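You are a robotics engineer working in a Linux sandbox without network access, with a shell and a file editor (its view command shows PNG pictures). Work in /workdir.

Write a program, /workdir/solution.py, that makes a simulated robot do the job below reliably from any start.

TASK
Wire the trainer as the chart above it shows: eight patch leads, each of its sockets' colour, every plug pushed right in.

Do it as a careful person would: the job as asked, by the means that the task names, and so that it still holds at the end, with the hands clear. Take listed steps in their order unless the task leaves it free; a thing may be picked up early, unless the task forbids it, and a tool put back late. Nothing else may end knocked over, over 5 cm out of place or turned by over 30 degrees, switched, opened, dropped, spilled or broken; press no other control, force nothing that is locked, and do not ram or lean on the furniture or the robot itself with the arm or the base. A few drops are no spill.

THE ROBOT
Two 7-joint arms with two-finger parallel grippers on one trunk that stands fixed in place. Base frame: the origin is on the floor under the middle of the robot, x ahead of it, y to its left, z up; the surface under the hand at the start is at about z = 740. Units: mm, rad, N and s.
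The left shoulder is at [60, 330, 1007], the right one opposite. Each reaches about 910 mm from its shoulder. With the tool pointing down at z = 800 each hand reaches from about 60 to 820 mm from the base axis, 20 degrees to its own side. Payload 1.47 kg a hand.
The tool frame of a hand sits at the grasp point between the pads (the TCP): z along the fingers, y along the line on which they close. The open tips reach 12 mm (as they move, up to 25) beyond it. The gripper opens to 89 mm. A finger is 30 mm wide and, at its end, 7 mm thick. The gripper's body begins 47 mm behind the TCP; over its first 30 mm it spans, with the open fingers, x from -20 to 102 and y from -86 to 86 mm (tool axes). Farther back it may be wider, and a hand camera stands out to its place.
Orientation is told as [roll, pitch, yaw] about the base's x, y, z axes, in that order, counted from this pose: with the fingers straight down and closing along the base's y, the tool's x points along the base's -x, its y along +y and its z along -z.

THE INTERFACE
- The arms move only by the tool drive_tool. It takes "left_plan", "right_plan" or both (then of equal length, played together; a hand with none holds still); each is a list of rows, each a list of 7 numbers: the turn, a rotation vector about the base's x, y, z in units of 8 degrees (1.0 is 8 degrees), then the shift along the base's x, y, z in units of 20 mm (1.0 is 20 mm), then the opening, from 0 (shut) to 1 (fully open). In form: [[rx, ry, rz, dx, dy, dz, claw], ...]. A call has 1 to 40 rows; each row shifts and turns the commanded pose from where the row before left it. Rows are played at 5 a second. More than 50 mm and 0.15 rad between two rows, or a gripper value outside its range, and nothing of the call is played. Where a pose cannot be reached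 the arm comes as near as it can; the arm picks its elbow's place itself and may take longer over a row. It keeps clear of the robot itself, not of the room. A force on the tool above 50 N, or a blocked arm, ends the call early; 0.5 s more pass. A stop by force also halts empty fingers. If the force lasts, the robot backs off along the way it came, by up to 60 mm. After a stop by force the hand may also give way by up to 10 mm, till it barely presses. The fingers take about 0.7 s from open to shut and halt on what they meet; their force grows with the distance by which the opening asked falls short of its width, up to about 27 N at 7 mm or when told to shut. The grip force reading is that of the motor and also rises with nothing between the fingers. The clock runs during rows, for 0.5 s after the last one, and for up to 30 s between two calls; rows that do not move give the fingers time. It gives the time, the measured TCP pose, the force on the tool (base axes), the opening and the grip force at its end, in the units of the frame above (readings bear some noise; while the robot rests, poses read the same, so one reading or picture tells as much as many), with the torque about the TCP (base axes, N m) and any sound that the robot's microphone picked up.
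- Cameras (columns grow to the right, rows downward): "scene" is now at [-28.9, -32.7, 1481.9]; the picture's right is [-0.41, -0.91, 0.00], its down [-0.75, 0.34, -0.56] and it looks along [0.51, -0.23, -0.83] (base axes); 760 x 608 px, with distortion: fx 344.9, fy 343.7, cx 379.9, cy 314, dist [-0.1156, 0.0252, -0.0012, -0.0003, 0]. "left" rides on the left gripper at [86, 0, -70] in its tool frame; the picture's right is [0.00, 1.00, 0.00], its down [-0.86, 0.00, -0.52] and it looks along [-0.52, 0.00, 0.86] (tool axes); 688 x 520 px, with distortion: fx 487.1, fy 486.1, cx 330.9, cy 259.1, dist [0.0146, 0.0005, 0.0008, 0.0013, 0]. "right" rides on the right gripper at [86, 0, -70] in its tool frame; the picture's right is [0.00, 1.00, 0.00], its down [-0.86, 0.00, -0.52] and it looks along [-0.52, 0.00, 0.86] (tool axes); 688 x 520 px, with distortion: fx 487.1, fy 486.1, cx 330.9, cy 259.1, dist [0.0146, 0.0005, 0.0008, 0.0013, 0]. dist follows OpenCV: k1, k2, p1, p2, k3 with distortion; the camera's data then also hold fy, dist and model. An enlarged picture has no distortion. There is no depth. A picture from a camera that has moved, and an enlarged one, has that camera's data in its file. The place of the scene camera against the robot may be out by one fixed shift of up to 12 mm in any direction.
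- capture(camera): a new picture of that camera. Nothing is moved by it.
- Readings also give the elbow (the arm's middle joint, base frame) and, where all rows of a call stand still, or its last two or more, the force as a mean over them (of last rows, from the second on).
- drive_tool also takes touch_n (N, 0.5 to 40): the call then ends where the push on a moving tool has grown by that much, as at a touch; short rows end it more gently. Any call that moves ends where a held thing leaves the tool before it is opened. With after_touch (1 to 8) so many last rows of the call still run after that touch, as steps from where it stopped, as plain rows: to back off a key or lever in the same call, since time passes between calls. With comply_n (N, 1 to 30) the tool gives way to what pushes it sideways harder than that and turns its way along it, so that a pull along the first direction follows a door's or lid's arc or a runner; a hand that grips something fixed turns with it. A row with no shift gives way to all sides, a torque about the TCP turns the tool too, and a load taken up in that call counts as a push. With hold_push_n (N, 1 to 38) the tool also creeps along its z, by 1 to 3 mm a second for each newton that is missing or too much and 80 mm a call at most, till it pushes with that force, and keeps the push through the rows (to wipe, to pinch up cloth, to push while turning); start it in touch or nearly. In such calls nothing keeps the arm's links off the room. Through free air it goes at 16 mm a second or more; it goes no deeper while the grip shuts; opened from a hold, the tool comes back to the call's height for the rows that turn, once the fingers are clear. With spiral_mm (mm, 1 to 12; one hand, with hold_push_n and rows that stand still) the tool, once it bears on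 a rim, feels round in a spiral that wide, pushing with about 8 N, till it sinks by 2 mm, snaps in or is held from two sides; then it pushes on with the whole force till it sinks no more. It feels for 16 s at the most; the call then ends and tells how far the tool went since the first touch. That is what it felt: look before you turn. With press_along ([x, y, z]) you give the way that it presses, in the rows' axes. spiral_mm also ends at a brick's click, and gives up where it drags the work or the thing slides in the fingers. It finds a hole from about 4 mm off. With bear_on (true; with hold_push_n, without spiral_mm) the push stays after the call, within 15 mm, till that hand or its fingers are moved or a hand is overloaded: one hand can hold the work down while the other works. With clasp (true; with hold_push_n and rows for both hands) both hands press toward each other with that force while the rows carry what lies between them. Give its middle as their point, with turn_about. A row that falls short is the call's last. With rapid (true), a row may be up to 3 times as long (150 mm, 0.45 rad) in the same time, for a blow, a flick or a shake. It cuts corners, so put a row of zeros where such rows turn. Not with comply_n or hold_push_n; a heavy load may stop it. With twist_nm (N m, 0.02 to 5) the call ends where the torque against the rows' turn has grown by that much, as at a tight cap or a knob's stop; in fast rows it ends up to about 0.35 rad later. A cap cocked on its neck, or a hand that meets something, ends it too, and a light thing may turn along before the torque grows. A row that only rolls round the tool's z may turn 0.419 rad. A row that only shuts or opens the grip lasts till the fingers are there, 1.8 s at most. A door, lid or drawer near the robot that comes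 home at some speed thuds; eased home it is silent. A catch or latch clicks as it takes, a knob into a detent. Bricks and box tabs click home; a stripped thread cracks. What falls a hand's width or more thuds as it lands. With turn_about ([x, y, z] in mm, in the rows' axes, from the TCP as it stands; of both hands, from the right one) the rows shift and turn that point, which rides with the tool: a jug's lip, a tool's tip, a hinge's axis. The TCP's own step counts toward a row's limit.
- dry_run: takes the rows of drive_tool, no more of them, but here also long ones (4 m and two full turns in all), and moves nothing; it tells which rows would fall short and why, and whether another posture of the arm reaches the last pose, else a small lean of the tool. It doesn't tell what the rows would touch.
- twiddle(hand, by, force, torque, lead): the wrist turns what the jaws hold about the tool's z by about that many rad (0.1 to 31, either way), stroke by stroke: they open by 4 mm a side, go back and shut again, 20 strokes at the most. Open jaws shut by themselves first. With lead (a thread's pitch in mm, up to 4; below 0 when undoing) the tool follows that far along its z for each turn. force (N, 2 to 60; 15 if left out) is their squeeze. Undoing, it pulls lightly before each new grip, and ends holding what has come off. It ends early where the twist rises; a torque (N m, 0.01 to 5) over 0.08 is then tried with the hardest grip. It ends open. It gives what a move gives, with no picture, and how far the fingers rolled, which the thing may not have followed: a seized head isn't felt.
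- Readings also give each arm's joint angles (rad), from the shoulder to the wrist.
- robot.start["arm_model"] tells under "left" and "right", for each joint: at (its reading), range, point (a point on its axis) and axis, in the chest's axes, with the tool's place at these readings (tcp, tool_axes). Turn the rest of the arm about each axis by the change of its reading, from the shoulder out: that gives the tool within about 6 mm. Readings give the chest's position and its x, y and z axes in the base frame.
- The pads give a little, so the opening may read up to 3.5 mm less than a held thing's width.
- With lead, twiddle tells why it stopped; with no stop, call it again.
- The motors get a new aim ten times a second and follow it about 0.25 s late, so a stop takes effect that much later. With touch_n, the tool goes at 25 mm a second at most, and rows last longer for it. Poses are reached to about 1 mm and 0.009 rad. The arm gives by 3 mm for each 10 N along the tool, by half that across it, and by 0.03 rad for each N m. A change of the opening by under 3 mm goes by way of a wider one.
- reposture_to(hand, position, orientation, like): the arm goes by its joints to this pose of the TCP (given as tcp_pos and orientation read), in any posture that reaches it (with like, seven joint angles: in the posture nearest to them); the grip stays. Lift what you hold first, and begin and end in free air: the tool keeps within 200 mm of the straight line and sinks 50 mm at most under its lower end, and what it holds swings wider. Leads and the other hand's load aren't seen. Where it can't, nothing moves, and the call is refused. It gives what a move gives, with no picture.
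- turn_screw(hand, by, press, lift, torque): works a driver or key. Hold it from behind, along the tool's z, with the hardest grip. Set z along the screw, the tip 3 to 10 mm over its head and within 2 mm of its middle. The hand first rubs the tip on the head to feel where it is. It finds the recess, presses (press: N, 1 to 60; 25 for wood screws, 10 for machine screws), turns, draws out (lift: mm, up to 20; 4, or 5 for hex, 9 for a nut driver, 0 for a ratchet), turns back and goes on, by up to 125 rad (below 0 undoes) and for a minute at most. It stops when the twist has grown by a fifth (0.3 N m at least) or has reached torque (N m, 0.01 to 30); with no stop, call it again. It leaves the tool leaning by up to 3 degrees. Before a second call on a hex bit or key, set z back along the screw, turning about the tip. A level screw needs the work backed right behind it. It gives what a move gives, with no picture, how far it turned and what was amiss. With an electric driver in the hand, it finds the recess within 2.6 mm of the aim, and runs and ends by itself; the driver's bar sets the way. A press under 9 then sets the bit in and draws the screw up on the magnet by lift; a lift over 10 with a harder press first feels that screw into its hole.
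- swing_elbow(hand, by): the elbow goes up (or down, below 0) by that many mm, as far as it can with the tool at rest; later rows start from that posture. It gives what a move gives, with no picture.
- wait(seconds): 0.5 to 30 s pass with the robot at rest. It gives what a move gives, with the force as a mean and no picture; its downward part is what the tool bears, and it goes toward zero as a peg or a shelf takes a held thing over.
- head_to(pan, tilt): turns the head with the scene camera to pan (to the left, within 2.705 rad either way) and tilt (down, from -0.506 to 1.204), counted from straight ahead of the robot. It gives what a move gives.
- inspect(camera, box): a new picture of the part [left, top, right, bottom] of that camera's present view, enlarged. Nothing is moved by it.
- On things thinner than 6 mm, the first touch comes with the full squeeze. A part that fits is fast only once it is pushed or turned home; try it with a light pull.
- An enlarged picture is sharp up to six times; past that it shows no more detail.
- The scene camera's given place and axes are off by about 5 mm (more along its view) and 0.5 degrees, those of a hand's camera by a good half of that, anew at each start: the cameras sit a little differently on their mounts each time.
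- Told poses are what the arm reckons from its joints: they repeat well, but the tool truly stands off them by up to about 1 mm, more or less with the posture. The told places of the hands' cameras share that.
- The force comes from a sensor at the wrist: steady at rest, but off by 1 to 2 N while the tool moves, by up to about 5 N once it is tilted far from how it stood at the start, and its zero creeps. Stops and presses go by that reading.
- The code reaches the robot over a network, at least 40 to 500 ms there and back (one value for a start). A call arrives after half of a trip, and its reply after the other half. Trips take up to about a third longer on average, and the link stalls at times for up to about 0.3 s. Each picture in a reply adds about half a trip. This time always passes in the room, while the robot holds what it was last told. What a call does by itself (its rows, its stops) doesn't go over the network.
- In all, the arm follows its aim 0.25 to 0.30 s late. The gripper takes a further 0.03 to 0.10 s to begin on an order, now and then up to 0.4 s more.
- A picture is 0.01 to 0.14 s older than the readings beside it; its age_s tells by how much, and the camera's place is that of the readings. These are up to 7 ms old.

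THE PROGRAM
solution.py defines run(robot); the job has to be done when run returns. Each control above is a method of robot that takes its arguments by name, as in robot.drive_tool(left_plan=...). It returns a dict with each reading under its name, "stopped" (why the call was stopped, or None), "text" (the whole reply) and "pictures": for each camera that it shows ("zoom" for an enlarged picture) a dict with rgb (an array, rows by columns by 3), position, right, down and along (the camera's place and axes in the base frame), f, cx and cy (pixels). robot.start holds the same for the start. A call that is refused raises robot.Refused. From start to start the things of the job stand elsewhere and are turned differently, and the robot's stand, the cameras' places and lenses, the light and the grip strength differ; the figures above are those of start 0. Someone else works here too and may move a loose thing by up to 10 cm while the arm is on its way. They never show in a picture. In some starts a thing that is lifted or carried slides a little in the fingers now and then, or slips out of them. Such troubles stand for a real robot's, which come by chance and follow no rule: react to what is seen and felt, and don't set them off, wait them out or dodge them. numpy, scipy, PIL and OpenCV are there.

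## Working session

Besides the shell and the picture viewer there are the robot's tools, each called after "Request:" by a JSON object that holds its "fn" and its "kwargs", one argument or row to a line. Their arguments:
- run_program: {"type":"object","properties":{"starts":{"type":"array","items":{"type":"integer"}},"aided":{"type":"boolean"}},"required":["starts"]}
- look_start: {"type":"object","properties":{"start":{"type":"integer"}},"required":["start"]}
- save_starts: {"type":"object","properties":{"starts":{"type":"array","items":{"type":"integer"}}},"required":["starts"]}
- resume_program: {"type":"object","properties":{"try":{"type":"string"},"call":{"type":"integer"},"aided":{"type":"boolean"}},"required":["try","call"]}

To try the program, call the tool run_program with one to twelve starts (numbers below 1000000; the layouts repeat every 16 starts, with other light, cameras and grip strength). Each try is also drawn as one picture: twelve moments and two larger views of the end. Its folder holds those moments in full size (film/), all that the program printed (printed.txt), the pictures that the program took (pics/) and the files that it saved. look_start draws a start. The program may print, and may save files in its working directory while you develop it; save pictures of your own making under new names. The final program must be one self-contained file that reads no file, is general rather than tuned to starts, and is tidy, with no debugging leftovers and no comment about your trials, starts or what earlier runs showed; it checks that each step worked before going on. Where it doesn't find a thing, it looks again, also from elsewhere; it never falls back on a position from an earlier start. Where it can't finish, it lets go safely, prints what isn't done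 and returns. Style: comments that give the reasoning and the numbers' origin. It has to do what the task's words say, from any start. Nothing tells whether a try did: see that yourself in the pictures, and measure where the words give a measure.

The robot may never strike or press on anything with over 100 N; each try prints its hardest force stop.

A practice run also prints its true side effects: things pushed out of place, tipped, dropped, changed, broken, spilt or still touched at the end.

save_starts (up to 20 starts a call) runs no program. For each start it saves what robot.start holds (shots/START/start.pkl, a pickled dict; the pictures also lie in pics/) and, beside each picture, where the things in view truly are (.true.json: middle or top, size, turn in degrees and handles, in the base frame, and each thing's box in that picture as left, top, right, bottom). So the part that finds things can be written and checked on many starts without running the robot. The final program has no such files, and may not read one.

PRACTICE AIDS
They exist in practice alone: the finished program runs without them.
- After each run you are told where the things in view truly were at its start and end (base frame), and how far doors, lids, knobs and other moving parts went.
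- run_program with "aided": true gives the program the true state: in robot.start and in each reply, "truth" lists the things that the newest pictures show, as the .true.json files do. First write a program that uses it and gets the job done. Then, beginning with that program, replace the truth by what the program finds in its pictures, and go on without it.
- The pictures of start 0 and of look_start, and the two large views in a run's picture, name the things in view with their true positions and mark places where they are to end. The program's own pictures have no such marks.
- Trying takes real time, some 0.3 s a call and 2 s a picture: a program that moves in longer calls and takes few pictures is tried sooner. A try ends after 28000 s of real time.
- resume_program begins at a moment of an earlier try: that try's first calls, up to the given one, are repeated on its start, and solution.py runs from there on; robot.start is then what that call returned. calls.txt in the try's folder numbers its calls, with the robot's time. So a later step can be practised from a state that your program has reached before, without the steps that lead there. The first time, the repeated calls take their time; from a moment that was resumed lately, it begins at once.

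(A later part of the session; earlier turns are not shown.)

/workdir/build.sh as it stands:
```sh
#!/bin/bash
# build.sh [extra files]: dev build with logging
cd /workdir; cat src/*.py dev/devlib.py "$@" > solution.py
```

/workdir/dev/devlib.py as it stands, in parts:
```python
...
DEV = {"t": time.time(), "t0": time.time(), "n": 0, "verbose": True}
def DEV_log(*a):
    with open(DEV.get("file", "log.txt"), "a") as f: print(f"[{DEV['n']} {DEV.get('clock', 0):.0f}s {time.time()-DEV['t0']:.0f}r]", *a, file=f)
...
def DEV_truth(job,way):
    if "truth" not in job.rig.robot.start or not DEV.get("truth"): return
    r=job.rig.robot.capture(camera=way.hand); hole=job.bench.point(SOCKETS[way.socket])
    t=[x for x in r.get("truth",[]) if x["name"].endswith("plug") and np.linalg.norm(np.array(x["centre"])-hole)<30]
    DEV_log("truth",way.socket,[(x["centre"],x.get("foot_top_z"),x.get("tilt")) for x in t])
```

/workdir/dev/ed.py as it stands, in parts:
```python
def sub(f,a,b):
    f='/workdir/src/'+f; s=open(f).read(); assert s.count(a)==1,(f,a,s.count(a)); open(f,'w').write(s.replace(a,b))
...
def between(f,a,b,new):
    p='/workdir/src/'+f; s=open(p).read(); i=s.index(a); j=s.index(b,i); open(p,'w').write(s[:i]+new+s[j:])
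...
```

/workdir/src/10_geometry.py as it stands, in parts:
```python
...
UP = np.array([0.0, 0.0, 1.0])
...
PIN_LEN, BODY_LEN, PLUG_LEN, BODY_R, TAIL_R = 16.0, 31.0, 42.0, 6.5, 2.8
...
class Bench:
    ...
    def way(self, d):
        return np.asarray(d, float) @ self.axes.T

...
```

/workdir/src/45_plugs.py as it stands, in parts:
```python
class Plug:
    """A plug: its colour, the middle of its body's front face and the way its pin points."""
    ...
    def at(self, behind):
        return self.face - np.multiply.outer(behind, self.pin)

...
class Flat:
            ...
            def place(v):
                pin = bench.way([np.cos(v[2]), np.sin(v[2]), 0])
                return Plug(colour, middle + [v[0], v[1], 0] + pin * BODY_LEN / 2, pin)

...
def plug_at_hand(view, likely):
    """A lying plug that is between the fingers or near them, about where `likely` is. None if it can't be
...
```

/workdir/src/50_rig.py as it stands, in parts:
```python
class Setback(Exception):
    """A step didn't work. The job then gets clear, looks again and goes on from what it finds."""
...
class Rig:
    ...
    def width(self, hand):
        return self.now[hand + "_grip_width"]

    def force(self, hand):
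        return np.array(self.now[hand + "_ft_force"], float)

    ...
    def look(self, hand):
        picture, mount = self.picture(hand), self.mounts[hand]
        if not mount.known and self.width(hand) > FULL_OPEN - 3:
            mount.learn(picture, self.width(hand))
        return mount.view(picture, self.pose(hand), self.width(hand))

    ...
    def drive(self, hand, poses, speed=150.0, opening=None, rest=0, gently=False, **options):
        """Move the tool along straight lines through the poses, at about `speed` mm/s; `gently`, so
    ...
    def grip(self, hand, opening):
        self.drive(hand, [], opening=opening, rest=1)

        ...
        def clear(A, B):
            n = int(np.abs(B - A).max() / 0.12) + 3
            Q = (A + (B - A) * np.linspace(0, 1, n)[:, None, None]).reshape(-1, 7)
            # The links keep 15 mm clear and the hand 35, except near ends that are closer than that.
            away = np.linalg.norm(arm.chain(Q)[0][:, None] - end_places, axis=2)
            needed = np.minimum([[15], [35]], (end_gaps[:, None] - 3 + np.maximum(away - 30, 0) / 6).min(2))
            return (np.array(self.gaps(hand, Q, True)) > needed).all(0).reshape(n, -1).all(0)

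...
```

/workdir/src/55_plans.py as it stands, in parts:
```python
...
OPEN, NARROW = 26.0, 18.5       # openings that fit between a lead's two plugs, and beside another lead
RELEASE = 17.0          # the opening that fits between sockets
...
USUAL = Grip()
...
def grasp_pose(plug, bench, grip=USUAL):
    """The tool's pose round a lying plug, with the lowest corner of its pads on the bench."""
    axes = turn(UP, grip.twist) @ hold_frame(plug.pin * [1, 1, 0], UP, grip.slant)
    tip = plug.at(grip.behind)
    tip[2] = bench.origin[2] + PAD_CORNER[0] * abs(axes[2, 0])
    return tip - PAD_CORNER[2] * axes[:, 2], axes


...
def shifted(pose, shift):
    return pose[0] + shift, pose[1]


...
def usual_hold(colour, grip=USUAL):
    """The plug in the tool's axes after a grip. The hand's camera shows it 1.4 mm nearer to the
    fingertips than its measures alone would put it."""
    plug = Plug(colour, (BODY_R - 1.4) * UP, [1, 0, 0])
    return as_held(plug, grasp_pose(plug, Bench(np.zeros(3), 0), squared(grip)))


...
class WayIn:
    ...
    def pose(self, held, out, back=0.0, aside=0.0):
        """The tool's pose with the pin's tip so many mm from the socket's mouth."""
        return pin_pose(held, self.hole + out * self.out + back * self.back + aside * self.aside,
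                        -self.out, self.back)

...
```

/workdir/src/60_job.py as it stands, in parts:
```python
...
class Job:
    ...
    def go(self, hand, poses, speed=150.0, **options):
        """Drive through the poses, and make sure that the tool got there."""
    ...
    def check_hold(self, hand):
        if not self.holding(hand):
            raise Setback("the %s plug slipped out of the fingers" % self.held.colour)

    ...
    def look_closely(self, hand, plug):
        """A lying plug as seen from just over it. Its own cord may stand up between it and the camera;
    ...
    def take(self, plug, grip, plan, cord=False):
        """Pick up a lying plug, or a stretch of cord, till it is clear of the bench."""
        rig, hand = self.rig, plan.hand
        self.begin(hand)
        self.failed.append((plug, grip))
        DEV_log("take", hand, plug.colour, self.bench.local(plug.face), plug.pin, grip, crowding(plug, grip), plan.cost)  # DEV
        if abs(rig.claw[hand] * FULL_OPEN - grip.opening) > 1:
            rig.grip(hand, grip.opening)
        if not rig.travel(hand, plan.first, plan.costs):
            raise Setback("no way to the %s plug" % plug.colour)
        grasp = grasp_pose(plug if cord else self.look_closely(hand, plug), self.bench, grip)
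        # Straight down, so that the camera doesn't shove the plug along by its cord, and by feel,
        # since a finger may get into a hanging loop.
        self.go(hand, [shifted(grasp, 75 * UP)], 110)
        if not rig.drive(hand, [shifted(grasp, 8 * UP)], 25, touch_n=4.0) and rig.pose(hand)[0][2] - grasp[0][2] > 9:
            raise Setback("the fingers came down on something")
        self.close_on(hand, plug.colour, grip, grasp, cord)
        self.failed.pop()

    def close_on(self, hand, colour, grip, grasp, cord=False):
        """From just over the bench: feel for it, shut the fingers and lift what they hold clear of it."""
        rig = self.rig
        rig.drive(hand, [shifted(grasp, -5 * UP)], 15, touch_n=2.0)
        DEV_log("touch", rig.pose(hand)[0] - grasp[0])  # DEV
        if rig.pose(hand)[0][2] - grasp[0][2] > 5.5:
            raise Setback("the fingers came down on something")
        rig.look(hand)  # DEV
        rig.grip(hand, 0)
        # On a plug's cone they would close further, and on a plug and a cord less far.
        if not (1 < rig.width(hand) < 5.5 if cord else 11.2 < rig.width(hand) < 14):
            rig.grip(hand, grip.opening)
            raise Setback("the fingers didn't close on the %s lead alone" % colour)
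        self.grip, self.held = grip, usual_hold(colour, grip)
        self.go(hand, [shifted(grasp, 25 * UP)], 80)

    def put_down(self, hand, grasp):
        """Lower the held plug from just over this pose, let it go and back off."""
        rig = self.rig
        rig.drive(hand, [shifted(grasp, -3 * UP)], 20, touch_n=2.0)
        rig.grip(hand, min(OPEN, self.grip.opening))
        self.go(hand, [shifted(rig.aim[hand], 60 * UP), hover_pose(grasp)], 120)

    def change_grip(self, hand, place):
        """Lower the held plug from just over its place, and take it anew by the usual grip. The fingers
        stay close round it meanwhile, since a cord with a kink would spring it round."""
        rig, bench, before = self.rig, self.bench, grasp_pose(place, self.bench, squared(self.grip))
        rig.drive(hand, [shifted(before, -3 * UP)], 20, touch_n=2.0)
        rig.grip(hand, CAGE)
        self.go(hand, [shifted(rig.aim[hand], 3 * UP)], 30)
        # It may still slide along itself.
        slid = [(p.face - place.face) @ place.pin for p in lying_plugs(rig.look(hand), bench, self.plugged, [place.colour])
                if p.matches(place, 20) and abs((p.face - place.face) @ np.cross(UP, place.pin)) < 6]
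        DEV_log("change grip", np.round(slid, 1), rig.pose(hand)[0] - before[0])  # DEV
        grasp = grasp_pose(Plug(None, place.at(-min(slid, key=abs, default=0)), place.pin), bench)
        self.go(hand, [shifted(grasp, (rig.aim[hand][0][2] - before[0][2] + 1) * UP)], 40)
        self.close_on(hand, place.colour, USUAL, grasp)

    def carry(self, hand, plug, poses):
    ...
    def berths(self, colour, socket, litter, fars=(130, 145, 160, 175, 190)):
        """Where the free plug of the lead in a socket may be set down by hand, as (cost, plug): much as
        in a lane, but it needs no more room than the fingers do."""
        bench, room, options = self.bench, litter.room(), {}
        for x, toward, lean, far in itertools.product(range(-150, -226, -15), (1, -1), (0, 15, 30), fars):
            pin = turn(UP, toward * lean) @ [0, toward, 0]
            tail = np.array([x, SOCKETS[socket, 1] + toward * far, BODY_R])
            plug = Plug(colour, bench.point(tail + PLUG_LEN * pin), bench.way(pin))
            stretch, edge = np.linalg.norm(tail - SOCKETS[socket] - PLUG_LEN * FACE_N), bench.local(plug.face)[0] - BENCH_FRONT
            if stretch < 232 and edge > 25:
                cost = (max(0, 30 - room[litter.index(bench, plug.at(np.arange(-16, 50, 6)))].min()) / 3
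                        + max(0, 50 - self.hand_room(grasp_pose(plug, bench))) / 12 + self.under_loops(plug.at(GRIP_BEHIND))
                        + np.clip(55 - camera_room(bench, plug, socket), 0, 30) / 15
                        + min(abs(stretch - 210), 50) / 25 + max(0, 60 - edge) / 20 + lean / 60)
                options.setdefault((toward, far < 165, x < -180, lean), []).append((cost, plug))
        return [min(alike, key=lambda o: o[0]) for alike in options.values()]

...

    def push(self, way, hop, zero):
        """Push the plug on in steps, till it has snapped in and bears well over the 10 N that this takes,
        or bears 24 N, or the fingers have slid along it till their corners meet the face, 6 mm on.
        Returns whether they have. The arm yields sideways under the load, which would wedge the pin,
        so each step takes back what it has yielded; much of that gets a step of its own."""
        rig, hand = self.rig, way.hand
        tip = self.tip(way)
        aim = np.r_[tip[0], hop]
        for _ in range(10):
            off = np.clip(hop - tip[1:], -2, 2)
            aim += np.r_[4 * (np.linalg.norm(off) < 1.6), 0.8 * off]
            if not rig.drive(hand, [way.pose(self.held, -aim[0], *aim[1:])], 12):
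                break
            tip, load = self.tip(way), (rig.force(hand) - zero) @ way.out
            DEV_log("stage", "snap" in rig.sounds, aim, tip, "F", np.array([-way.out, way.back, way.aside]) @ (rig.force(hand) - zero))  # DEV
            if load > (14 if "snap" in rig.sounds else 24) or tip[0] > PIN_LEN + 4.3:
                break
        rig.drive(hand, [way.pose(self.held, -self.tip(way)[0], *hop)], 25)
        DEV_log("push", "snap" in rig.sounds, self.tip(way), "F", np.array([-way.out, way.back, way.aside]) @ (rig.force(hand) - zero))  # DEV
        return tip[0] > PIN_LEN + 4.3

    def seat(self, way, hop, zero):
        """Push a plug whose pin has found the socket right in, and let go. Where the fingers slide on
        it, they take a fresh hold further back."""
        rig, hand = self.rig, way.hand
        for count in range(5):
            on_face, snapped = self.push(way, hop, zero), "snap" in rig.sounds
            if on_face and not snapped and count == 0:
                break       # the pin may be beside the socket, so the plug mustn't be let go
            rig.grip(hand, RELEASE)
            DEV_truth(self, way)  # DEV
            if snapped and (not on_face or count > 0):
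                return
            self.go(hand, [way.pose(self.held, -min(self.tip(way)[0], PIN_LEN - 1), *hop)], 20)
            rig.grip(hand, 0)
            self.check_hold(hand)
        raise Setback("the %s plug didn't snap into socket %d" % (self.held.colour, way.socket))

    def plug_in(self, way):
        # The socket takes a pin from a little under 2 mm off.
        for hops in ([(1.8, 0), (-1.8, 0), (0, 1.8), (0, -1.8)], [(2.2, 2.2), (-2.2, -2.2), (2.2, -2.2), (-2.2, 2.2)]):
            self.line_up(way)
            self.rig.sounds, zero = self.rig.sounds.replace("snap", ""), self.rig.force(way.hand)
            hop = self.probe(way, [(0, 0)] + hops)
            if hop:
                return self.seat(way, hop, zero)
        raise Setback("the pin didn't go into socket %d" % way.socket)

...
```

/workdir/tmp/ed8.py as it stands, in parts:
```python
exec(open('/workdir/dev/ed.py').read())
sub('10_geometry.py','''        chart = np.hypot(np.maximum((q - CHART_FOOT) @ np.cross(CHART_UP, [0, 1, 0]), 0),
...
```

```bash
cd /workdir; cat dev/last.py; cat dev/devlib.py; cat src/20_arm.py | head -60; cat src/10_geometry.py | head -70
```

```text
# dataset of the last look before closing
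exec(open('/workdir/dev/off.py').read())
import re
def cases(run):
    out=[]
    for d in sorted(glob.glob(f'/workdir/runs/{run:03d}_start*')):
        st=int(d.split('start')[1]); cur=None; L=open(d+'/log.txt').read().splitlines(); lead=None
        for l in L:
            m=re.match(r'\[(\d+) \d+s \d+r\] (.*)',l)
            if not m: continue
            n,t=int(m[1]),m[2]
            if t.startswith('==='): lead=t.split()[2:]; cur=None
            if t.startswith('pull cord'): cord=True
            if t.startswith(('berth','move plug','lay','===')): cord=False
            if t.startswith('take '):
                g=re.search(r"slant=([-\d.]+), twist=([-\d.]+), behind=([-\d.]+), opening=([-\d.]+)",re.sub(r"np\.\w+\(([-\d.]+)\)",r"\1",t)); col=t.split()[2]; grip=Grip(*map(float,g.groups())); kind='B' if lead[2]=='None' else 'T'
            if t.startswith('change grip'): grip=USUAL; kind='C'
            if t.startswith('touch') and not cord and os.path.exists(f'{d}/c{n+1:04d}.pkl'):
                cur=dict(run=run,st=st,n=n+1,col=col,grip=grip,kind=kind,w=None,res=[]); out.append(cur)
            elif cur:
                if cur['w'] is None and n==cur['n']+1 and ' w ' in t: cur['w']=float(re.search(r' w ([\d.]+)',t)[1])
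                if t.startswith('probe'):
                    m=re.search(r'to \[ *([-\d.]+).*F \[ *([-\d.]+)',t); cur['res'].append('p%.1f/%.1f'%(float(m[1]),float(m[2])))
                if t.startswith('stage') and 'det' not in cur:
                    m=re.search(r'\] \[ *([-\d.]+).*F \[ *([-\d.]+)',t)
                    if float(m[2])<-5: cur['det']=float(m[1])
                if t.startswith('push'):
                    m=re.search(r'(True|False).*?\[ *([-\d.]+)',t); cur['res'].append('%s%.1f'%(m[1][0],float(m[2])) if m else t[:30])
                if t.startswith('SETBACK'): cur['res'].append('!'+t[8:40]); cur=None
    return out
def expected(c):
    v,pose,b,s=load(c['run'],c['n'],c['st']); h=usual_hold(c['col'],c['grip'])
    pin=turn(UP,-skew(c['grip']))@unit((pose[1]@h.pin)*[1,1,0]); face=pose[0]+pose[1]@h.at(c['grip'].behind)+c['grip'].behind*pin; c['dz']=face[2]-b.origin[2]-BODY_R; face[2]+=np.clip(c['dz']+1.4,-2,2.5)-c['dz']
    return v,Plug(c['col'],face,pin),pose,b
import time, pickle
np.set_printoptions(precision=2, suppress=True, linewidth=170)
DEV = {"t": time.time(), "t0": time.time(), "n": 0, "verbose": True}
def DEV_log(*a):
    with open(DEV.get("file", "log.txt"), "a") as f: print(f"[{DEV['n']} {DEV.get('clock', 0):.0f}s {time.time()-DEV['t0']:.0f}r]", *a, file=f)
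def DEV_call(rig, name, args, reply):
    DEV["n"] += 1; DEV["name"]=name; t = time.time(); c = rig.now.get("clock", 0)
    if reply.get("pictures"):
        keep = {k: v for k, v in rig.now.items() if k not in ("pictures", "arm_model", "text")}
        keep["pictures"] = {k: {**p, "rgb": cv2.imencode(".jpg", p["rgb"][..., ::-1], [1, 97, cv2.IMWRITE_JPEG_SAMPLING_FACTOR, cv2.IMWRITE_JPEG_SAMPLING_FACTOR_444])[1]} for k, p in reply["pictures"].items()}
        keep["mounts"] = {h: (m.eye, m.axes) for h, m in getattr(rig, "mounts", {}).items()}
        b = getattr(rig, "bench", None); keep["bench"] = b and (b.origin, b.yaw)
        pickle.dump(keep, open(f"c{DEV['n']:04d}.pkl", "wb"))
    if DEV["verbose"] or reply.get("stopped"):
        h = args.get("hand") or ("left" if "left_plan" in args else "right" if "right_plan" in args else None)
        if h: DEV_log("   ", name, h, f"{c-DEV.get('clock',0):.1f}s {t-DEV['t']:.1f}r", rig.pose(h)[0], "F", rig.force(h), "w", rig.width(h), "q", rig.joints(h), (reply.get("stopped") or "").replace("the force on the tool changed by as much as was asked; the commanded pose now lies on the row's line, as far along as the tool got","TOUCH")[:300],
            [l for l in reply.get("text","").splitlines() if not l.startswith(("left_","right_","chest","head ","clock","truth","stopped"))] or "")
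    DEV["t"] = t; DEV["clock"] = c
def DEV_err(rig,hand):
    p,a=rig.pose(hand); q,b=rig.aim[hand]
    with open("err.txt","a") as f: print(DEV['n'],DEV['name'],*(p-q).round(2),round(np.degrees(angle_between(a,b)),2),round(float(np.linalg.norm(rig.force(hand))),1),int(bool(rig.now.get("stopped"))),file=f)
def DEV_shot(job):
    rig=job.rig
    if "box" not in DEV:
        v=View(rig.picture("scene")); uv=v.project(job.bench.point([[x,y,z] for x,z in ((-260,0),(70,180)) for y in (-330,330)]))
        DEV["box"]=[*np.maximum(uv.min(0),0),*np.minimum(uv.max(0),v.size)]
    rig.zoom(DEV["box"]); DEV_log("shot")
def DEV_truth(job,way):
    if "truth" not in job.rig.robot.start or not DEV.get("truth"): return
    r=job.rig.robot.capture(camera=way.hand); hole=job.bench.point(SOCKETS[way.socket])
    t=[x for x in r.get("truth",[]) if x["name"].endswith("plug") and np.linalg.norm(np.array(x["centre"])-hole)<30]
    DEV_log("truth",way.socket,[(x["centre"],x.get("foot_top_z"),x.get("tilt")) for x in t])
class Arm:
    """Kinematics of one arm from robot.start["arm_model"], with spheres for its bulk.

    drive_tool solves the joints locally and stalls at a joint's end, so postures are chosen here."""

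    # Spheres: (index of the joint that carries it, offset from that joint's point with all joints
    # at zero, radius). The radii are generous guesses from the scene camera's view of the arm.
    LINK_BALLS = [(1, (0, 0, 110), 68), (1, (0, 0, 200), 62), (3, (0, 0, 0), 100),
                  (3, (-77, 0, 95), 68), (3, (-77, 0, 180), 55), (3, (-77, 0, 260), 62),
                  (4, (0, 0, 0), 80), (5, (-76, 0, 0), 58), (5, (-76, 0, 60), 48)]
    CAMERA = (86, 0, -72)
    # Spheres in the tool frame: flange, body, cable box, knuckles, camera and its bracket, fingers.
    HAND_BALLS = [((0, 0, -140), 42), ((0, 22, -100), 38), ((0, -22, -100), 38),
                  ((0, 50, -125), 25), ((0, -50, -125), 25), ((0, 30, -55), 22), ((0, -30, -55), 22),
                  (CAMERA, 22), ((60, 0, -105), 16), ((0, 0, -15), 20), ((0, 0, 10), 10)]

    def __init__(self, start, hand):
        model, chest = start["arm_model"][hand], np.array(start["chest position"], float)
        self.hand = hand
        self.limits = np.array(model["range"], float)
        # Beyond these the wrist folds into the forearm, and the forearm into the upper arm.
        self.limits[5, 1] = min(self.limits[5, 1], 2.45)
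        self.limits[3, 1] = min(self.limits[3, 1], 3.0)
        self._set(np.array(model["point"]) + chest, unit(model["axis"]), np.array(model["tcp"]) + chest,
                  Rotation.from_matrix(np.array(model["tool_axes"]).T).as_matrix())
        tcp, axes, points, joint_axes, _ = self.chain(-np.array([model["at"]], float))
        self._set(points[0], joint_axes[0], tcp[0], axes[0])
        self.shoulder = self.points[0]
        self.radii = np.array([b[2] for b in self.LINK_BALLS] + [b[1] for b in self.HAND_BALLS], float)
        self.rng = np.random.default_rng(1)

    def _set(self, points, axes, tcp, tool):
        self.points, self.axes, self.tcp, self.tool = points, axes, tcp, tool
        self.skew = [np.cross(np.eye(3), a) for a in axes]

    def chain(self, Q):
        """For postures Q (n x 7): TCP, tool axes, joint points, joint axes and link rotations."""
        R, t = np.broadcast_to(np.eye(3), (len(Q), 3, 3)), np.zeros((len(Q), 3))
        points, axes, links = [], [], []
        sin, cos = np.sin(Q), np.cos(Q)
        for i, K in enumerate(self.skew):
            p = R @ self.points[i] + t
            points.append(p)
            axes.append(R @ self.axes[i])
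            R = R @ (np.eye(3) + sin[:, i, None, None] * K + (1 - cos[:, i, None, None]) * (K @ K))
            t = p - R @ self.points[i]
            links.append(R)
        return R @ self.tcp + t, R @ self.tool, np.stack(points, 1), np.stack(axes, 1), links

    def pose(self, q):
        tcp, axes = self.chain(np.array([q], float))[:2]
        return tcp[0], axes[0]

    def balls(self, Q):
        tcp, axes, points, _, links = self.chain(Q)
        return np.stack([points[:, j] + links[j] @ np.array(o, float) for j, o, _ in self.LINK_BALLS]
                        + [tcp + axes @ np.array(o, float) for o, _ in self.HAND_BALLS], 1)

    @staticmethod
    def _jacobian(tcp, points, axes):
import copy
import itertools
from collections import namedtuple

import numpy as np
import cv2
from scipy import ndimage
from scipy.optimize import least_squares, linear_sum_assignment
from scipy.spatial.transform import Rotation

UP = np.array([0.0, 0.0, 1.0])
TOOL_DOWN = np.diag([-1.0, 1.0, -1.0])   # tool axes (columns) at roll = pitch = yaw = 0
HANDS = ("left", "right")
OTHER, SIDE = {"left": "right", "right": "left"}, {"left": 1, "right": -1}
BENCH_Z = 740.0                          # from the task: where to begin seeking the trainer

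# The trainer and its bench, measured from camera pictures (mm). The bench frame has its origin
# on the bench under the middle of the sloping face, x toward the wall, y to the left, z up.
PITCH, ROW_GAP, RING_R = 42.0, 84.0, 9.0
FACE_Z = 90.0                            # height of the face's middle
FACE_N = np.array([-1.0, 0.0, 1.0]) / np.sqrt(2)     # the face slopes at 45 degrees
FACE_UP = np.array([1.0, 0.0, 1.0]) / np.sqrt(2)
BOX_FRONT, BOX_BACK, BOX_SIDE, BOX_TOP = -68.0, 120.0, 184.0, 159.0
BENCH_FRONT, BENCH_BACK, BENCH_SIDE = -255.0, 240.0, 728.0
# The chart is a board behind the trainer that leans back by 22 degrees.
CHART_FOOT, CHART_UP, CHART_SIDE = np.array([121.0, 0.0, 150.0]), np.array([0.375, 0.0, 0.927]), 210.0
# Sockets 0-7 are the upper row and 8-15 the lower one, each from left to right.
SOCKETS = np.array([FACE_Z * UP + row * ROW_GAP * FACE_UP + [0, (3.5 - i) * PITCH, 0]
                    for row in (0.5, -0.5) for i in range(8)])

# A plug, along its axis from the front face of its body (mm), measured from close pictures.
PIN_LEN, BODY_LEN, PLUG_LEN, BODY_R, TAIL_R = 16.0, 31.0, 42.0, 6.5, 2.8
CORD_LEN, CORD_R = 280.0, 1.5
AROUND = 65                              # how far about a lying plug other leads are noted

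# The lower corner of a nearly shut finger pad on the camera's side, in the tool frame.
PAD_CORNER = np.array([15.0, 0.0, 25.0])
FULL_OPEN = 89.0


def unit(v):
    v = np.asarray(v, float)
    return v / np.linalg.norm(v, axis=-1, keepdims=True)


def turn(axis, degrees):
    return Rotation.from_rotvec(unit(axis) * np.radians(degrees)).as_matrix()


def angle_between(Ra, Rb):
    return Rotation.from_matrix(Ra @ Rb.T).magnitude()


def hold_frame(pin, back, slant):
    """Tool axes that hold a plug pointing along `pin`, with the hand on the side `back` of it
    and `slant` degrees between pin and fingers. The camera is then behind the plug."""
    pin = unit(pin)
    back = unit(back - pin * (back @ pin))
    c, s = np.cos(np.radians(slant)), np.sin(np.radians(slant))
    z, x = c * pin - s * back, -s * pin - c * back
    return np.column_stack([x, np.cross(z, x), z])


def line_of_poses(a, b, step=15.0, step_rad=0.08):
    """Evenly spaced poses (position, axes) after a, up to and including b."""
    rv = Rotation.from_matrix(b[1] @ a[1].T).as_rotvec()
    n = max(1, int(np.ceil(max(np.linalg.norm(b[0] - a[0]) / step, np.linalg.norm(rv) / step_rad))))
    return [(a[0] + (b[0] - a[0]) * k / n, Rotation.from_rotvec(rv * k / n).as_matrix() @ a[1])
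            for k in range(1, n + 1)]
```

```bash
cd /workdir; cat tmp/t9.py; python tmp/t9.py 2>&1 | tail -90 | cut -c1-170
```

```text
import re,glob,numpy as np
for d in sorted(glob.glob('runs/017_start*')):
    cur=None
    for l in open(d+'/log.txt'):
        m=re.match(r'\[(\d+) .*\] probe.*to \[ *([-\d.]+).*F \[ *([-\d.]+)',l)
        if m: cur=[(float(m[2]),-float(m[3]),0)]; n=m[1]
        m=re.search(r'stage (\w+) .*\] \[ *([-\d.]+).*F \[ *([-\d.]+)',l)
        if m and cur: cur.append((float(m[2]),-float(m[3]),m[1]=='True'))
        if '] push' in l and cur:
            hard=next((c for c in cur if c[1]>12 and not c[2]),None)
            if hard: print(d[9:],n,'adv %.1f'%(hard[0]-cur[0][0]),' '.join('%.1f/%.0f%s'%(a,b,'*'*s) for a,b,s in cur))
            cur=None
start0 277 adv 10.9 9.6/0 14.0/0 18.3/0 20.2/5 20.4/15
start0 345 adv 1.5 10.0/-0 11.4/9 11.6/19 20.9/4
start1 152 adv 5.2 9.9/0 14.4/0 14.9/8 15.1/16 20.1/12 20.1/9 19.9/10 20.1/9 23.0/3
start1 429 adv 5.9 9.7/1 14.3/-0 15.3/7 15.6/14 17.4/18 17.6/17 20.9/18
start11 39 adv 3.0 7.0/-0 7.3/6 8.5/11 10.0/14 13.6/16*
start11 230 adv 0.6 7.5/4 7.7/7 8.2/13 8.8/19 8.7/19 8.8/17 10.9/21 15.1/21 19.0/21 20.4/27
start12 256 adv 0.8 8.4/5 8.7/10 9.2/15 9.2/16 9.2/15 9.2/14 9.1/14 9.8/22 10.0/20 10.5/21 12.9/23
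start14 233 adv 11.0 9.4/1 13.2/2 13.2/2 13.1/1 15.8/4 18.7/8 20.3/14
start14 280 adv 3.0 9.9/1 12.3/7 12.9/13 12.9/14 12.9/12 13.0/12 13.7/19 17.3/21 19.9/25
start15 38 adv 5.0 8.6/4 8.7/-0 11.1/3 12.4/6 13.6/13 13.6/11 13.7/10 16.9/10* 17.4/17*
start15 170 adv 9.0 9.9/0 14.2/0 18.0/2 18.4/8 18.9/13 18.9/12 19.0/11 19.5/10 19.4/11 20.0/17 22.6/20
start15 214 adv 7.5 8.4/3 8.3/1 8.4/2 11.3/4 14.3/7 15.9/14 19.8/14*
start15 293 adv 8.8 9.8/1 12.9/3 14.8/8 18.2/9 18.6/15 20.9/17
start15 328 adv 8.7 8.6/2 11.6/3 11.7/1 11.5/1 14.1/4 16.6/7 17.2/14 18.4/22 18.9/28
start2 216 adv 2.5 7.7/5 8.7/7 9.0/12 9.1/10 9.2/8 10.2/13 14.4/13* 14.5/20*
start3 208 adv 4.4 10.1/-0 14.2/4 14.4/9 14.6/16 15.9/21 16.2/20 16.5/19 16.5/17 17.8/22 20.3/24
start4 233 adv 9.0 9.4/0 13.7/0 17.9/1 18.1/8 18.4/17 19.0/21 19.1/22 19.1/19 19.0/18 19.0/17 18.9/17
start5 101 adv 3.3 9.0/1 10.8/7 12.3/12 16.0/11* 16.7/18*
start5 340 adv 3.9 9.3/-1 12.8/4 12.8/11 13.1/17 13.7/17 18.4/16 21.9/18
start5 422 adv 10.3 9.4/-0 14.1/0 18.2/-0 19.3/8 19.7/16 22.1/21
start6 226 adv 3.5 10.1/-0 13.4/5 13.7/14 14.4/20 14.7/18 15.1/19 23.0/8
start6 321 adv 6.9 8.9/3 11.8/5 14.5/10 15.7/17 19.1/20 20.6/28
start8 120 adv 6.5 7.5/4 10.4/2 12.2/7 14.0/13 18.1/13* 19.3/18*
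start8 301 adv 5.7 7.0/4 6.6/2 8.6/6 11.7/7 12.7/15 14.7/19 15.1/18 18.4/18 22.0/19
start8 449 adv 9.8 8.4/3 12.5/2 12.5/2 12.5/2 12.6/2 14.8/5 17.1/10 18.2/16 19.3/22 21.8/28
```

```bash
cd /workdir; cat > tmp/ed9.py <<'EOF'
exec(open('/workdir/dev/ed.py').read())
sub(J,'''        grasp = grasp_pose(plug if cord else self.look_closely(hand, plug), self.bench, grip)
''','''        plug = plug if cord else self.look_closely(hand, plug)
        grasp = grasp_pose(plug, self.bench, grip)
''')
sub(J,'''        self.close_on(hand, plug.colour, grip, grasp, cord)
''','''        self.close_on(hand, plug, grip, cord)
''')
between(J,'''    def close_on(self''','''    def put_down(self''','''    def touch_down(self, hand, plug, grip, blind):
        """From just over the bench: feel for it, with the fingers round a plug. Returns their pose. The
        camera may press on the cord, which shoves the plug along; then they follow it."""
        rig = self.rig
        for _ in range(4):
            grasp = grasp_pose(plug, self.bench, grip)
            rig.drive(hand, [shifted(grasp, -5 * UP)], 15, touch_n=2.0)
            off = rig.pose(hand)[0] - grasp[0]
            DEV_log("touch", off)  # DEV
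            likely = Plug(plug.colour, plug.face + np.clip(off, -2, 2.5), plug.pin)
            seen = not blind and plug_at_hand(rig.look(hand), likely) or likely
            # A plug that sits well is seen 2 mm ahead of its place from a slant of 60 degrees, give or take 2.
            ahead, aside = np.array([plug.pin, np.cross(UP, plug.pin)]) @ (seen.at(grip.behind) - likely.at(grip.behind))
            ahead -= 4 * np.cos(np.radians(grip.slant)) * (seen is not likely)
            turned = np.degrees(np.arcsin(np.cross(plug.pin, seen.pin)[2]))
            if max(abs(ahead), abs(aside)) < 4.5 and abs(turned) < 13:
                if off[2] > 5.5:
                    raise Setback("the fingers came down on something")
                return grasp
            if ahead < -20 and rig.width(hand) < RELEASE:       # its face has to get back in between the pads
                rig.grip(hand, NARROW)
            plug = Plug(plug.colour, plug.at(-ahead) + aside * np.cross(UP, plug.pin), plug.pin).turned(
                turned - np.clip(turned, -6, 6), grip.behind)
            DEV_log("follow %.1f %.1f %.0f" % (ahead, aside, turned))  # DEV
            height = (off[2] + 4) * UP
            rig.drive(hand, [shifted(grasp, height), shifted(grasp_pose(plug, self.bench, grip), height)], 25, touch_n=4.0)
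        raise Setback("the %s plug keeps sliding from between the fingers" % plug.colour)

    def close_on(self, hand, plug, grip, cord=False):
        """From just over the bench: shut the fingers on a plug or a cord, and lift it clear."""
        rig = self.rig
        grasp = self.touch_down(hand, plug, grip, blind=cord or grip.twist != 0 or grip.slant > 90)
        rig.grip(hand, 0)
        # On a plug's cone they would close further, and on a plug and a cord less far.
        if not (1 < rig.width(hand) < 5.5 if cord else 11.2 < rig.width(hand) < 14):
            rig.grip(hand, grip.opening)
            raise Setback("the fingers didn't close on the %s lead alone" % plug.colour)
        self.grip, self.held = grip, usual_hold(plug.colour, grip)
        self.go(hand, [shifted(grasp, 25 * UP)], 80)

''')
sub(J,'''        grasp = grasp_pose(Plug(None, place.at(-min(slid, key=abs, default=0)), place.pin), bench)
        self.go(hand, [shifted(grasp, (rig.aim[hand][0][2] - before[0][2] + 1) * UP)], 40)
        self.close_on(hand, place.colour, USUAL, grasp)
''','''        plug = Plug(place.colour, place.at(-min(slid, key=abs, default=0)), place.pin)
        self.go(hand, [shifted(grasp_pose(plug, bench), (rig.aim[hand][0][2] - before[0][2] + 1) * UP)], 40)
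        self.close_on(hand, plug, USUAL)
''')
sub(J,"if stretch < 232 and edge > 25:","if stretch < 225 and edge > 25:")
sub(J,"min(abs(stretch - 210), 50) / 25","min(abs(stretch - 200), 50) / 25")
between(J,'''    def push(self''','''    def plug_in(self''','''    def push(self, way, hop, zero):
        """Push the plug on in steps, till it has snapped in and bears well over the 10 N that this takes,
        or bears 24 N, or something stands on the face. Returns whether it does: the pin, if it hasn't gone
        on at all, or the fingers' corners, once they have slid 6 mm along the plug. The arm yields sideways
        under the load, which would wedge the pin, so each step takes back what it has yielded; much of that
        gets a step of its own."""
        rig, hand, on_face = self.rig, way.hand, False
        tip = first = self.tip(way)
        aim = np.r_[tip[0], hop]
        for _ in range(10):
            off = np.clip(hop - tip[1:], -2, 2)
            aim += np.r_[4 * (np.linalg.norm(off) < 1.6), 0.8 * off]
            if not rig.drive(hand, [way.pose(self.held, -aim[0], *aim[1:])], 12):
                break
            tip, load, snapped = self.tip(way), (rig.force(hand) - zero) @ way.out, "snap" in rig.sounds
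            DEV_log("stage", "snap" in rig.sounds, aim, tip, "F", np.array([-way.out, way.back, way.aside]) @ (rig.force(hand) - zero))  # DEV
            on_face = tip[0] > PIN_LEN + 4.3 or load > 12 and tip[0] < first[0] + 2 and not snapped
            if on_face or load > (14 if snapped else 24):
                break
        rig.drive(hand, [way.pose(self.held, -self.tip(way)[0], *hop)], 25)
        DEV_log("push", "snap" in rig.sounds, self.tip(way), "F", np.array([-way.out, way.back, way.aside]) @ (rig.force(hand) - zero))  # DEV
        return on_face

    def seat(self, way, hop, zero):
        """Push a plug whose pin has found the socket right in, and let go. Where the fingers slide on
        it, they take a fresh hold further back."""
        rig, hand = self.rig, way.hand
        for count in range(5):
            on_face, snapped = self.push(way, hop, zero), "snap" in rig.sounds
            if on_face and not snapped and count == 0:
                break       # the pin may be beside the socket, so the plug mustn't be let go
            rig.grip(hand, RELEASE)
            DEV_truth(self, way)  # DEV
            if snapped and (not on_face or count > 0):
                return
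            self.go(hand, [way.pose(self.held, -min(self.tip(way)[0], PIN_LEN - 1), *hop)], 20)
            rig.grip(hand, 0)
            self.check_hold(hand)
        raise Setback("the %s plug didn't snap into socket %d" % (self.held.colour, way.socket))

''')
EOF
cat dev/ed.py; python tmp/ed9.py && ./build.sh && python dev/undef.py; grep -n "def touch_down" -A32 src/60_job.py | head -5; grep -c "def put_down" src/60_job.py;  grep -c "def plug_in" src/60_job.py
```

```text
def sub(f,a,b):
    f='/workdir/src/'+f; s=open(f).read(); assert s.count(a)==1,(f,a,s.count(a)); open(f,'w').write(s.replace(a,b))
J='60_job.py'
def between(f,a,b,new):
    p='/workdir/src/'+f; s=open(p).read(); i=s.index(a); j=s.index(b,i); open(p,'w').write(s[:i]+new+s[j:])
P='55_plans.py'; R='50_rig.py'
unused ['__init__']
261:    def touch_down(self, hand, plug, grip, blind):
262-        """From just over the bench: feel for it, with the fingers round a plug. Returns their pose. The
263-        camera may press on the cord, which shoves the plug along; then they follow it."""
264-        rig = self.rig
265-        for _ in range(4):
1
1
```

```bash
cd /workdir; cat > tmp/t10.py <<'EOF'
import pickle, numpy as np
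R=pickle.load(open('/workdir/tmp/last.pkl','rb'))
from collections import Counter
C=Counter()
for c in R:
    a,s,y,sc=c['x']; sl=c['grip'][0]
    if sl>90: continue
    a-=4*np.cos(np.radians(sl))
    trig=sc>0.55 and (max(abs(a),abs(s))>=4.5 or abs(y)>=13)
    ok=any(r.startswith('T') for r in c['res'])
    C[c['kind'],sl,'trig' if trig else 'none' if sc<=0.55 else 'fine','ok' if ok else 'bad' if c['res'] else '-']+=1
    if trig and c['kind']!='C': print(c['run'],c['st'],c['n'],c['kind'],sl,np.round([a,s,y,sc],1),c['w'],c['res'][-2:])
for k in sorted(C): print(k,C[k])
EOF
python tmp/t10.py
```

```text
16 16 485 B 60.0 [-6.6 -0.  -0.   1. ] 12.1 ['p8.0/-2.6', 'T17.0']
16 17 416 T 60.0 [-9.9 -3.   1.8  0.7] 12.6 ['F22.1', "!the yellow plug didn't snap into"]
16 18 89 B 60.0 [5.8 0.9 0.  0.9] 12.0 ['F16.2', 'T20.2']
16 18 242 B 60.0 [7.7 2.  0.  0.9] 13.1 ['!the right hand was stopped: stop']
16 18 257 B 60.0 [ 5.  1. -0.  1.] 12.0 ['!the right hand was stopped: stop']
16 18 275 B 60.0 [ 5.2 -0.1  0.   0.9] 12.0 ['!the left hand fell short of its ']
16 18 295 B 60.0 [7.3 0.  0.  0.8] 12.0 ['T20.5', 'T17.9']
16 19 23 B 60.0 [ 4.6  0.  -0.   1. ] 12.2 ['F7.7', 'T13.7']
16 19 119 T 60.0 [ 8.  -0.   0.   0.8] 12.2 ['p5.1/-0.1', 'T11.5']
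16 19 204 T 60.0 [6.1 0.  0.  0.9] 12.2 ['p7.1/-4.9', 'T13.7']
16 19 287 T 60.0 [ 5.5 -1.  -0.   0.8] 12.2 ['p7.2/-5.1', 'T14.3']
16 23 362 T 60.0 [  6.8   2.9 -11.4   0.7] 0.0 ["!the fingers didn't close on the "]
16 23 376 T 60.0 [  4.    0.8 -23.9   0.6] 2.3 ["!the fingers didn't close on the "]
16 25 205 T 60.0 [-2.7 -0.9 21.   0.7] 12.3 ['p2.2/2.3', "!the pin didn't go into socket 7"]
16 25 375 B 60.0 [-4.8 -0.   0.   1. ] 12.0 ['p8.4/-3.0', 'T15.9']
16 26 219 T 60.0 [-8.5 -1.  10.5  0.7] 12.0 ['p8.0/-2.7', 'T16.9']
16 29 365 T 60.0 [  2.   -0.7 -17.    0.7] 2.3 ["!the fingers didn't close on the "]
16 30 194 T 60.0 [ 7.7 -3.2 12.   0.8] 2.2 ["!the fingers didn't close on the "]
16 30 212 T 60.0 [ 8.9 -7.1  5.6  0.6] 0.0 ["!the fingers didn't close on the "]
16 30 231 T 60.0 [ 5.7 -2.8 10.2  0.6] 0.0 ["!the fingers didn't close on the "]
16 30 262 T 60.0 [24.2 -2.4  9.8  0.7] 2.2 ["!the fingers didn't close on the "]
16 30 275 T 60.0 [10.8 -5.  12.   0.7] 2.2 ["!the fingers didn't close on the "]
16 30 453 T 60.0 [-1.8 -5.  -0.   0.9] 11.8 ["!the left hand can't be turned wi"]
17 0 67 B 60.0 [-4.9  1.   0.   1. ] 12.1 ['p8.9/-2.5', 'T20.2']
17 11 27 B 60.0 [ 4.7  0.  -0.   1. ] 12.0 ['p7.0/0.1', 'T13.6']
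17 12 177 T 60.0 [ 4.7  0.  -0.   0.9] 12.0 ['p7.6/-4.7', 'T14.0']
17 15 206 T 60.0 [ 6.9  1.  -4.6  0.7] 12.2 ['p8.4/-3.5', 'T19.9']
17 8 339 T 90.0 [ 6.  -0.   0.   0.9] 12.8 []
('B', 60.0, 'fine', 'bad') 4
('B', 60.0, 'fine', 'ok') 127
('B', 60.0, 'trig', 'bad') 3
('B', 60.0, 'trig', 'ok') 7
('B', 75.0, 'fine', 'bad') 1
('B', 90.0, 'fine', 'bad') 2
('C', 60.0, 'fine', 'ok') 10
('C', 60.0, 'none', 'bad') 2
('C', 60.0, 'none', 'ok') 1
('C', 60.0, 'trig', 'bad') 29
('C', 60.0, 'trig', 'ok') 4
('T', 60.0, 'fine', '-') 1
('T', 60.0, 'fine', 'bad') 7
('T', 60.0, 'fine', 'ok') 82
('T', 60.0, 'none', 'bad') 6
('T', 60.0, 'trig', 'bad') 11
('T', 60.0, 'trig', 'ok') 6
('T', 75.0, 'fine', 'bad') 1
('T', 90.0, 'fine', '-') 42
('T', 90.0, 'fine', 'bad') 11
('T', 90.0, 'trig', '-') 1
```

```bash
cd /workdir; ./build.sh; python dev/undef.py; rm -rf src_v5; cp -r src src_v5
```

```text
unused ['__init__']
```

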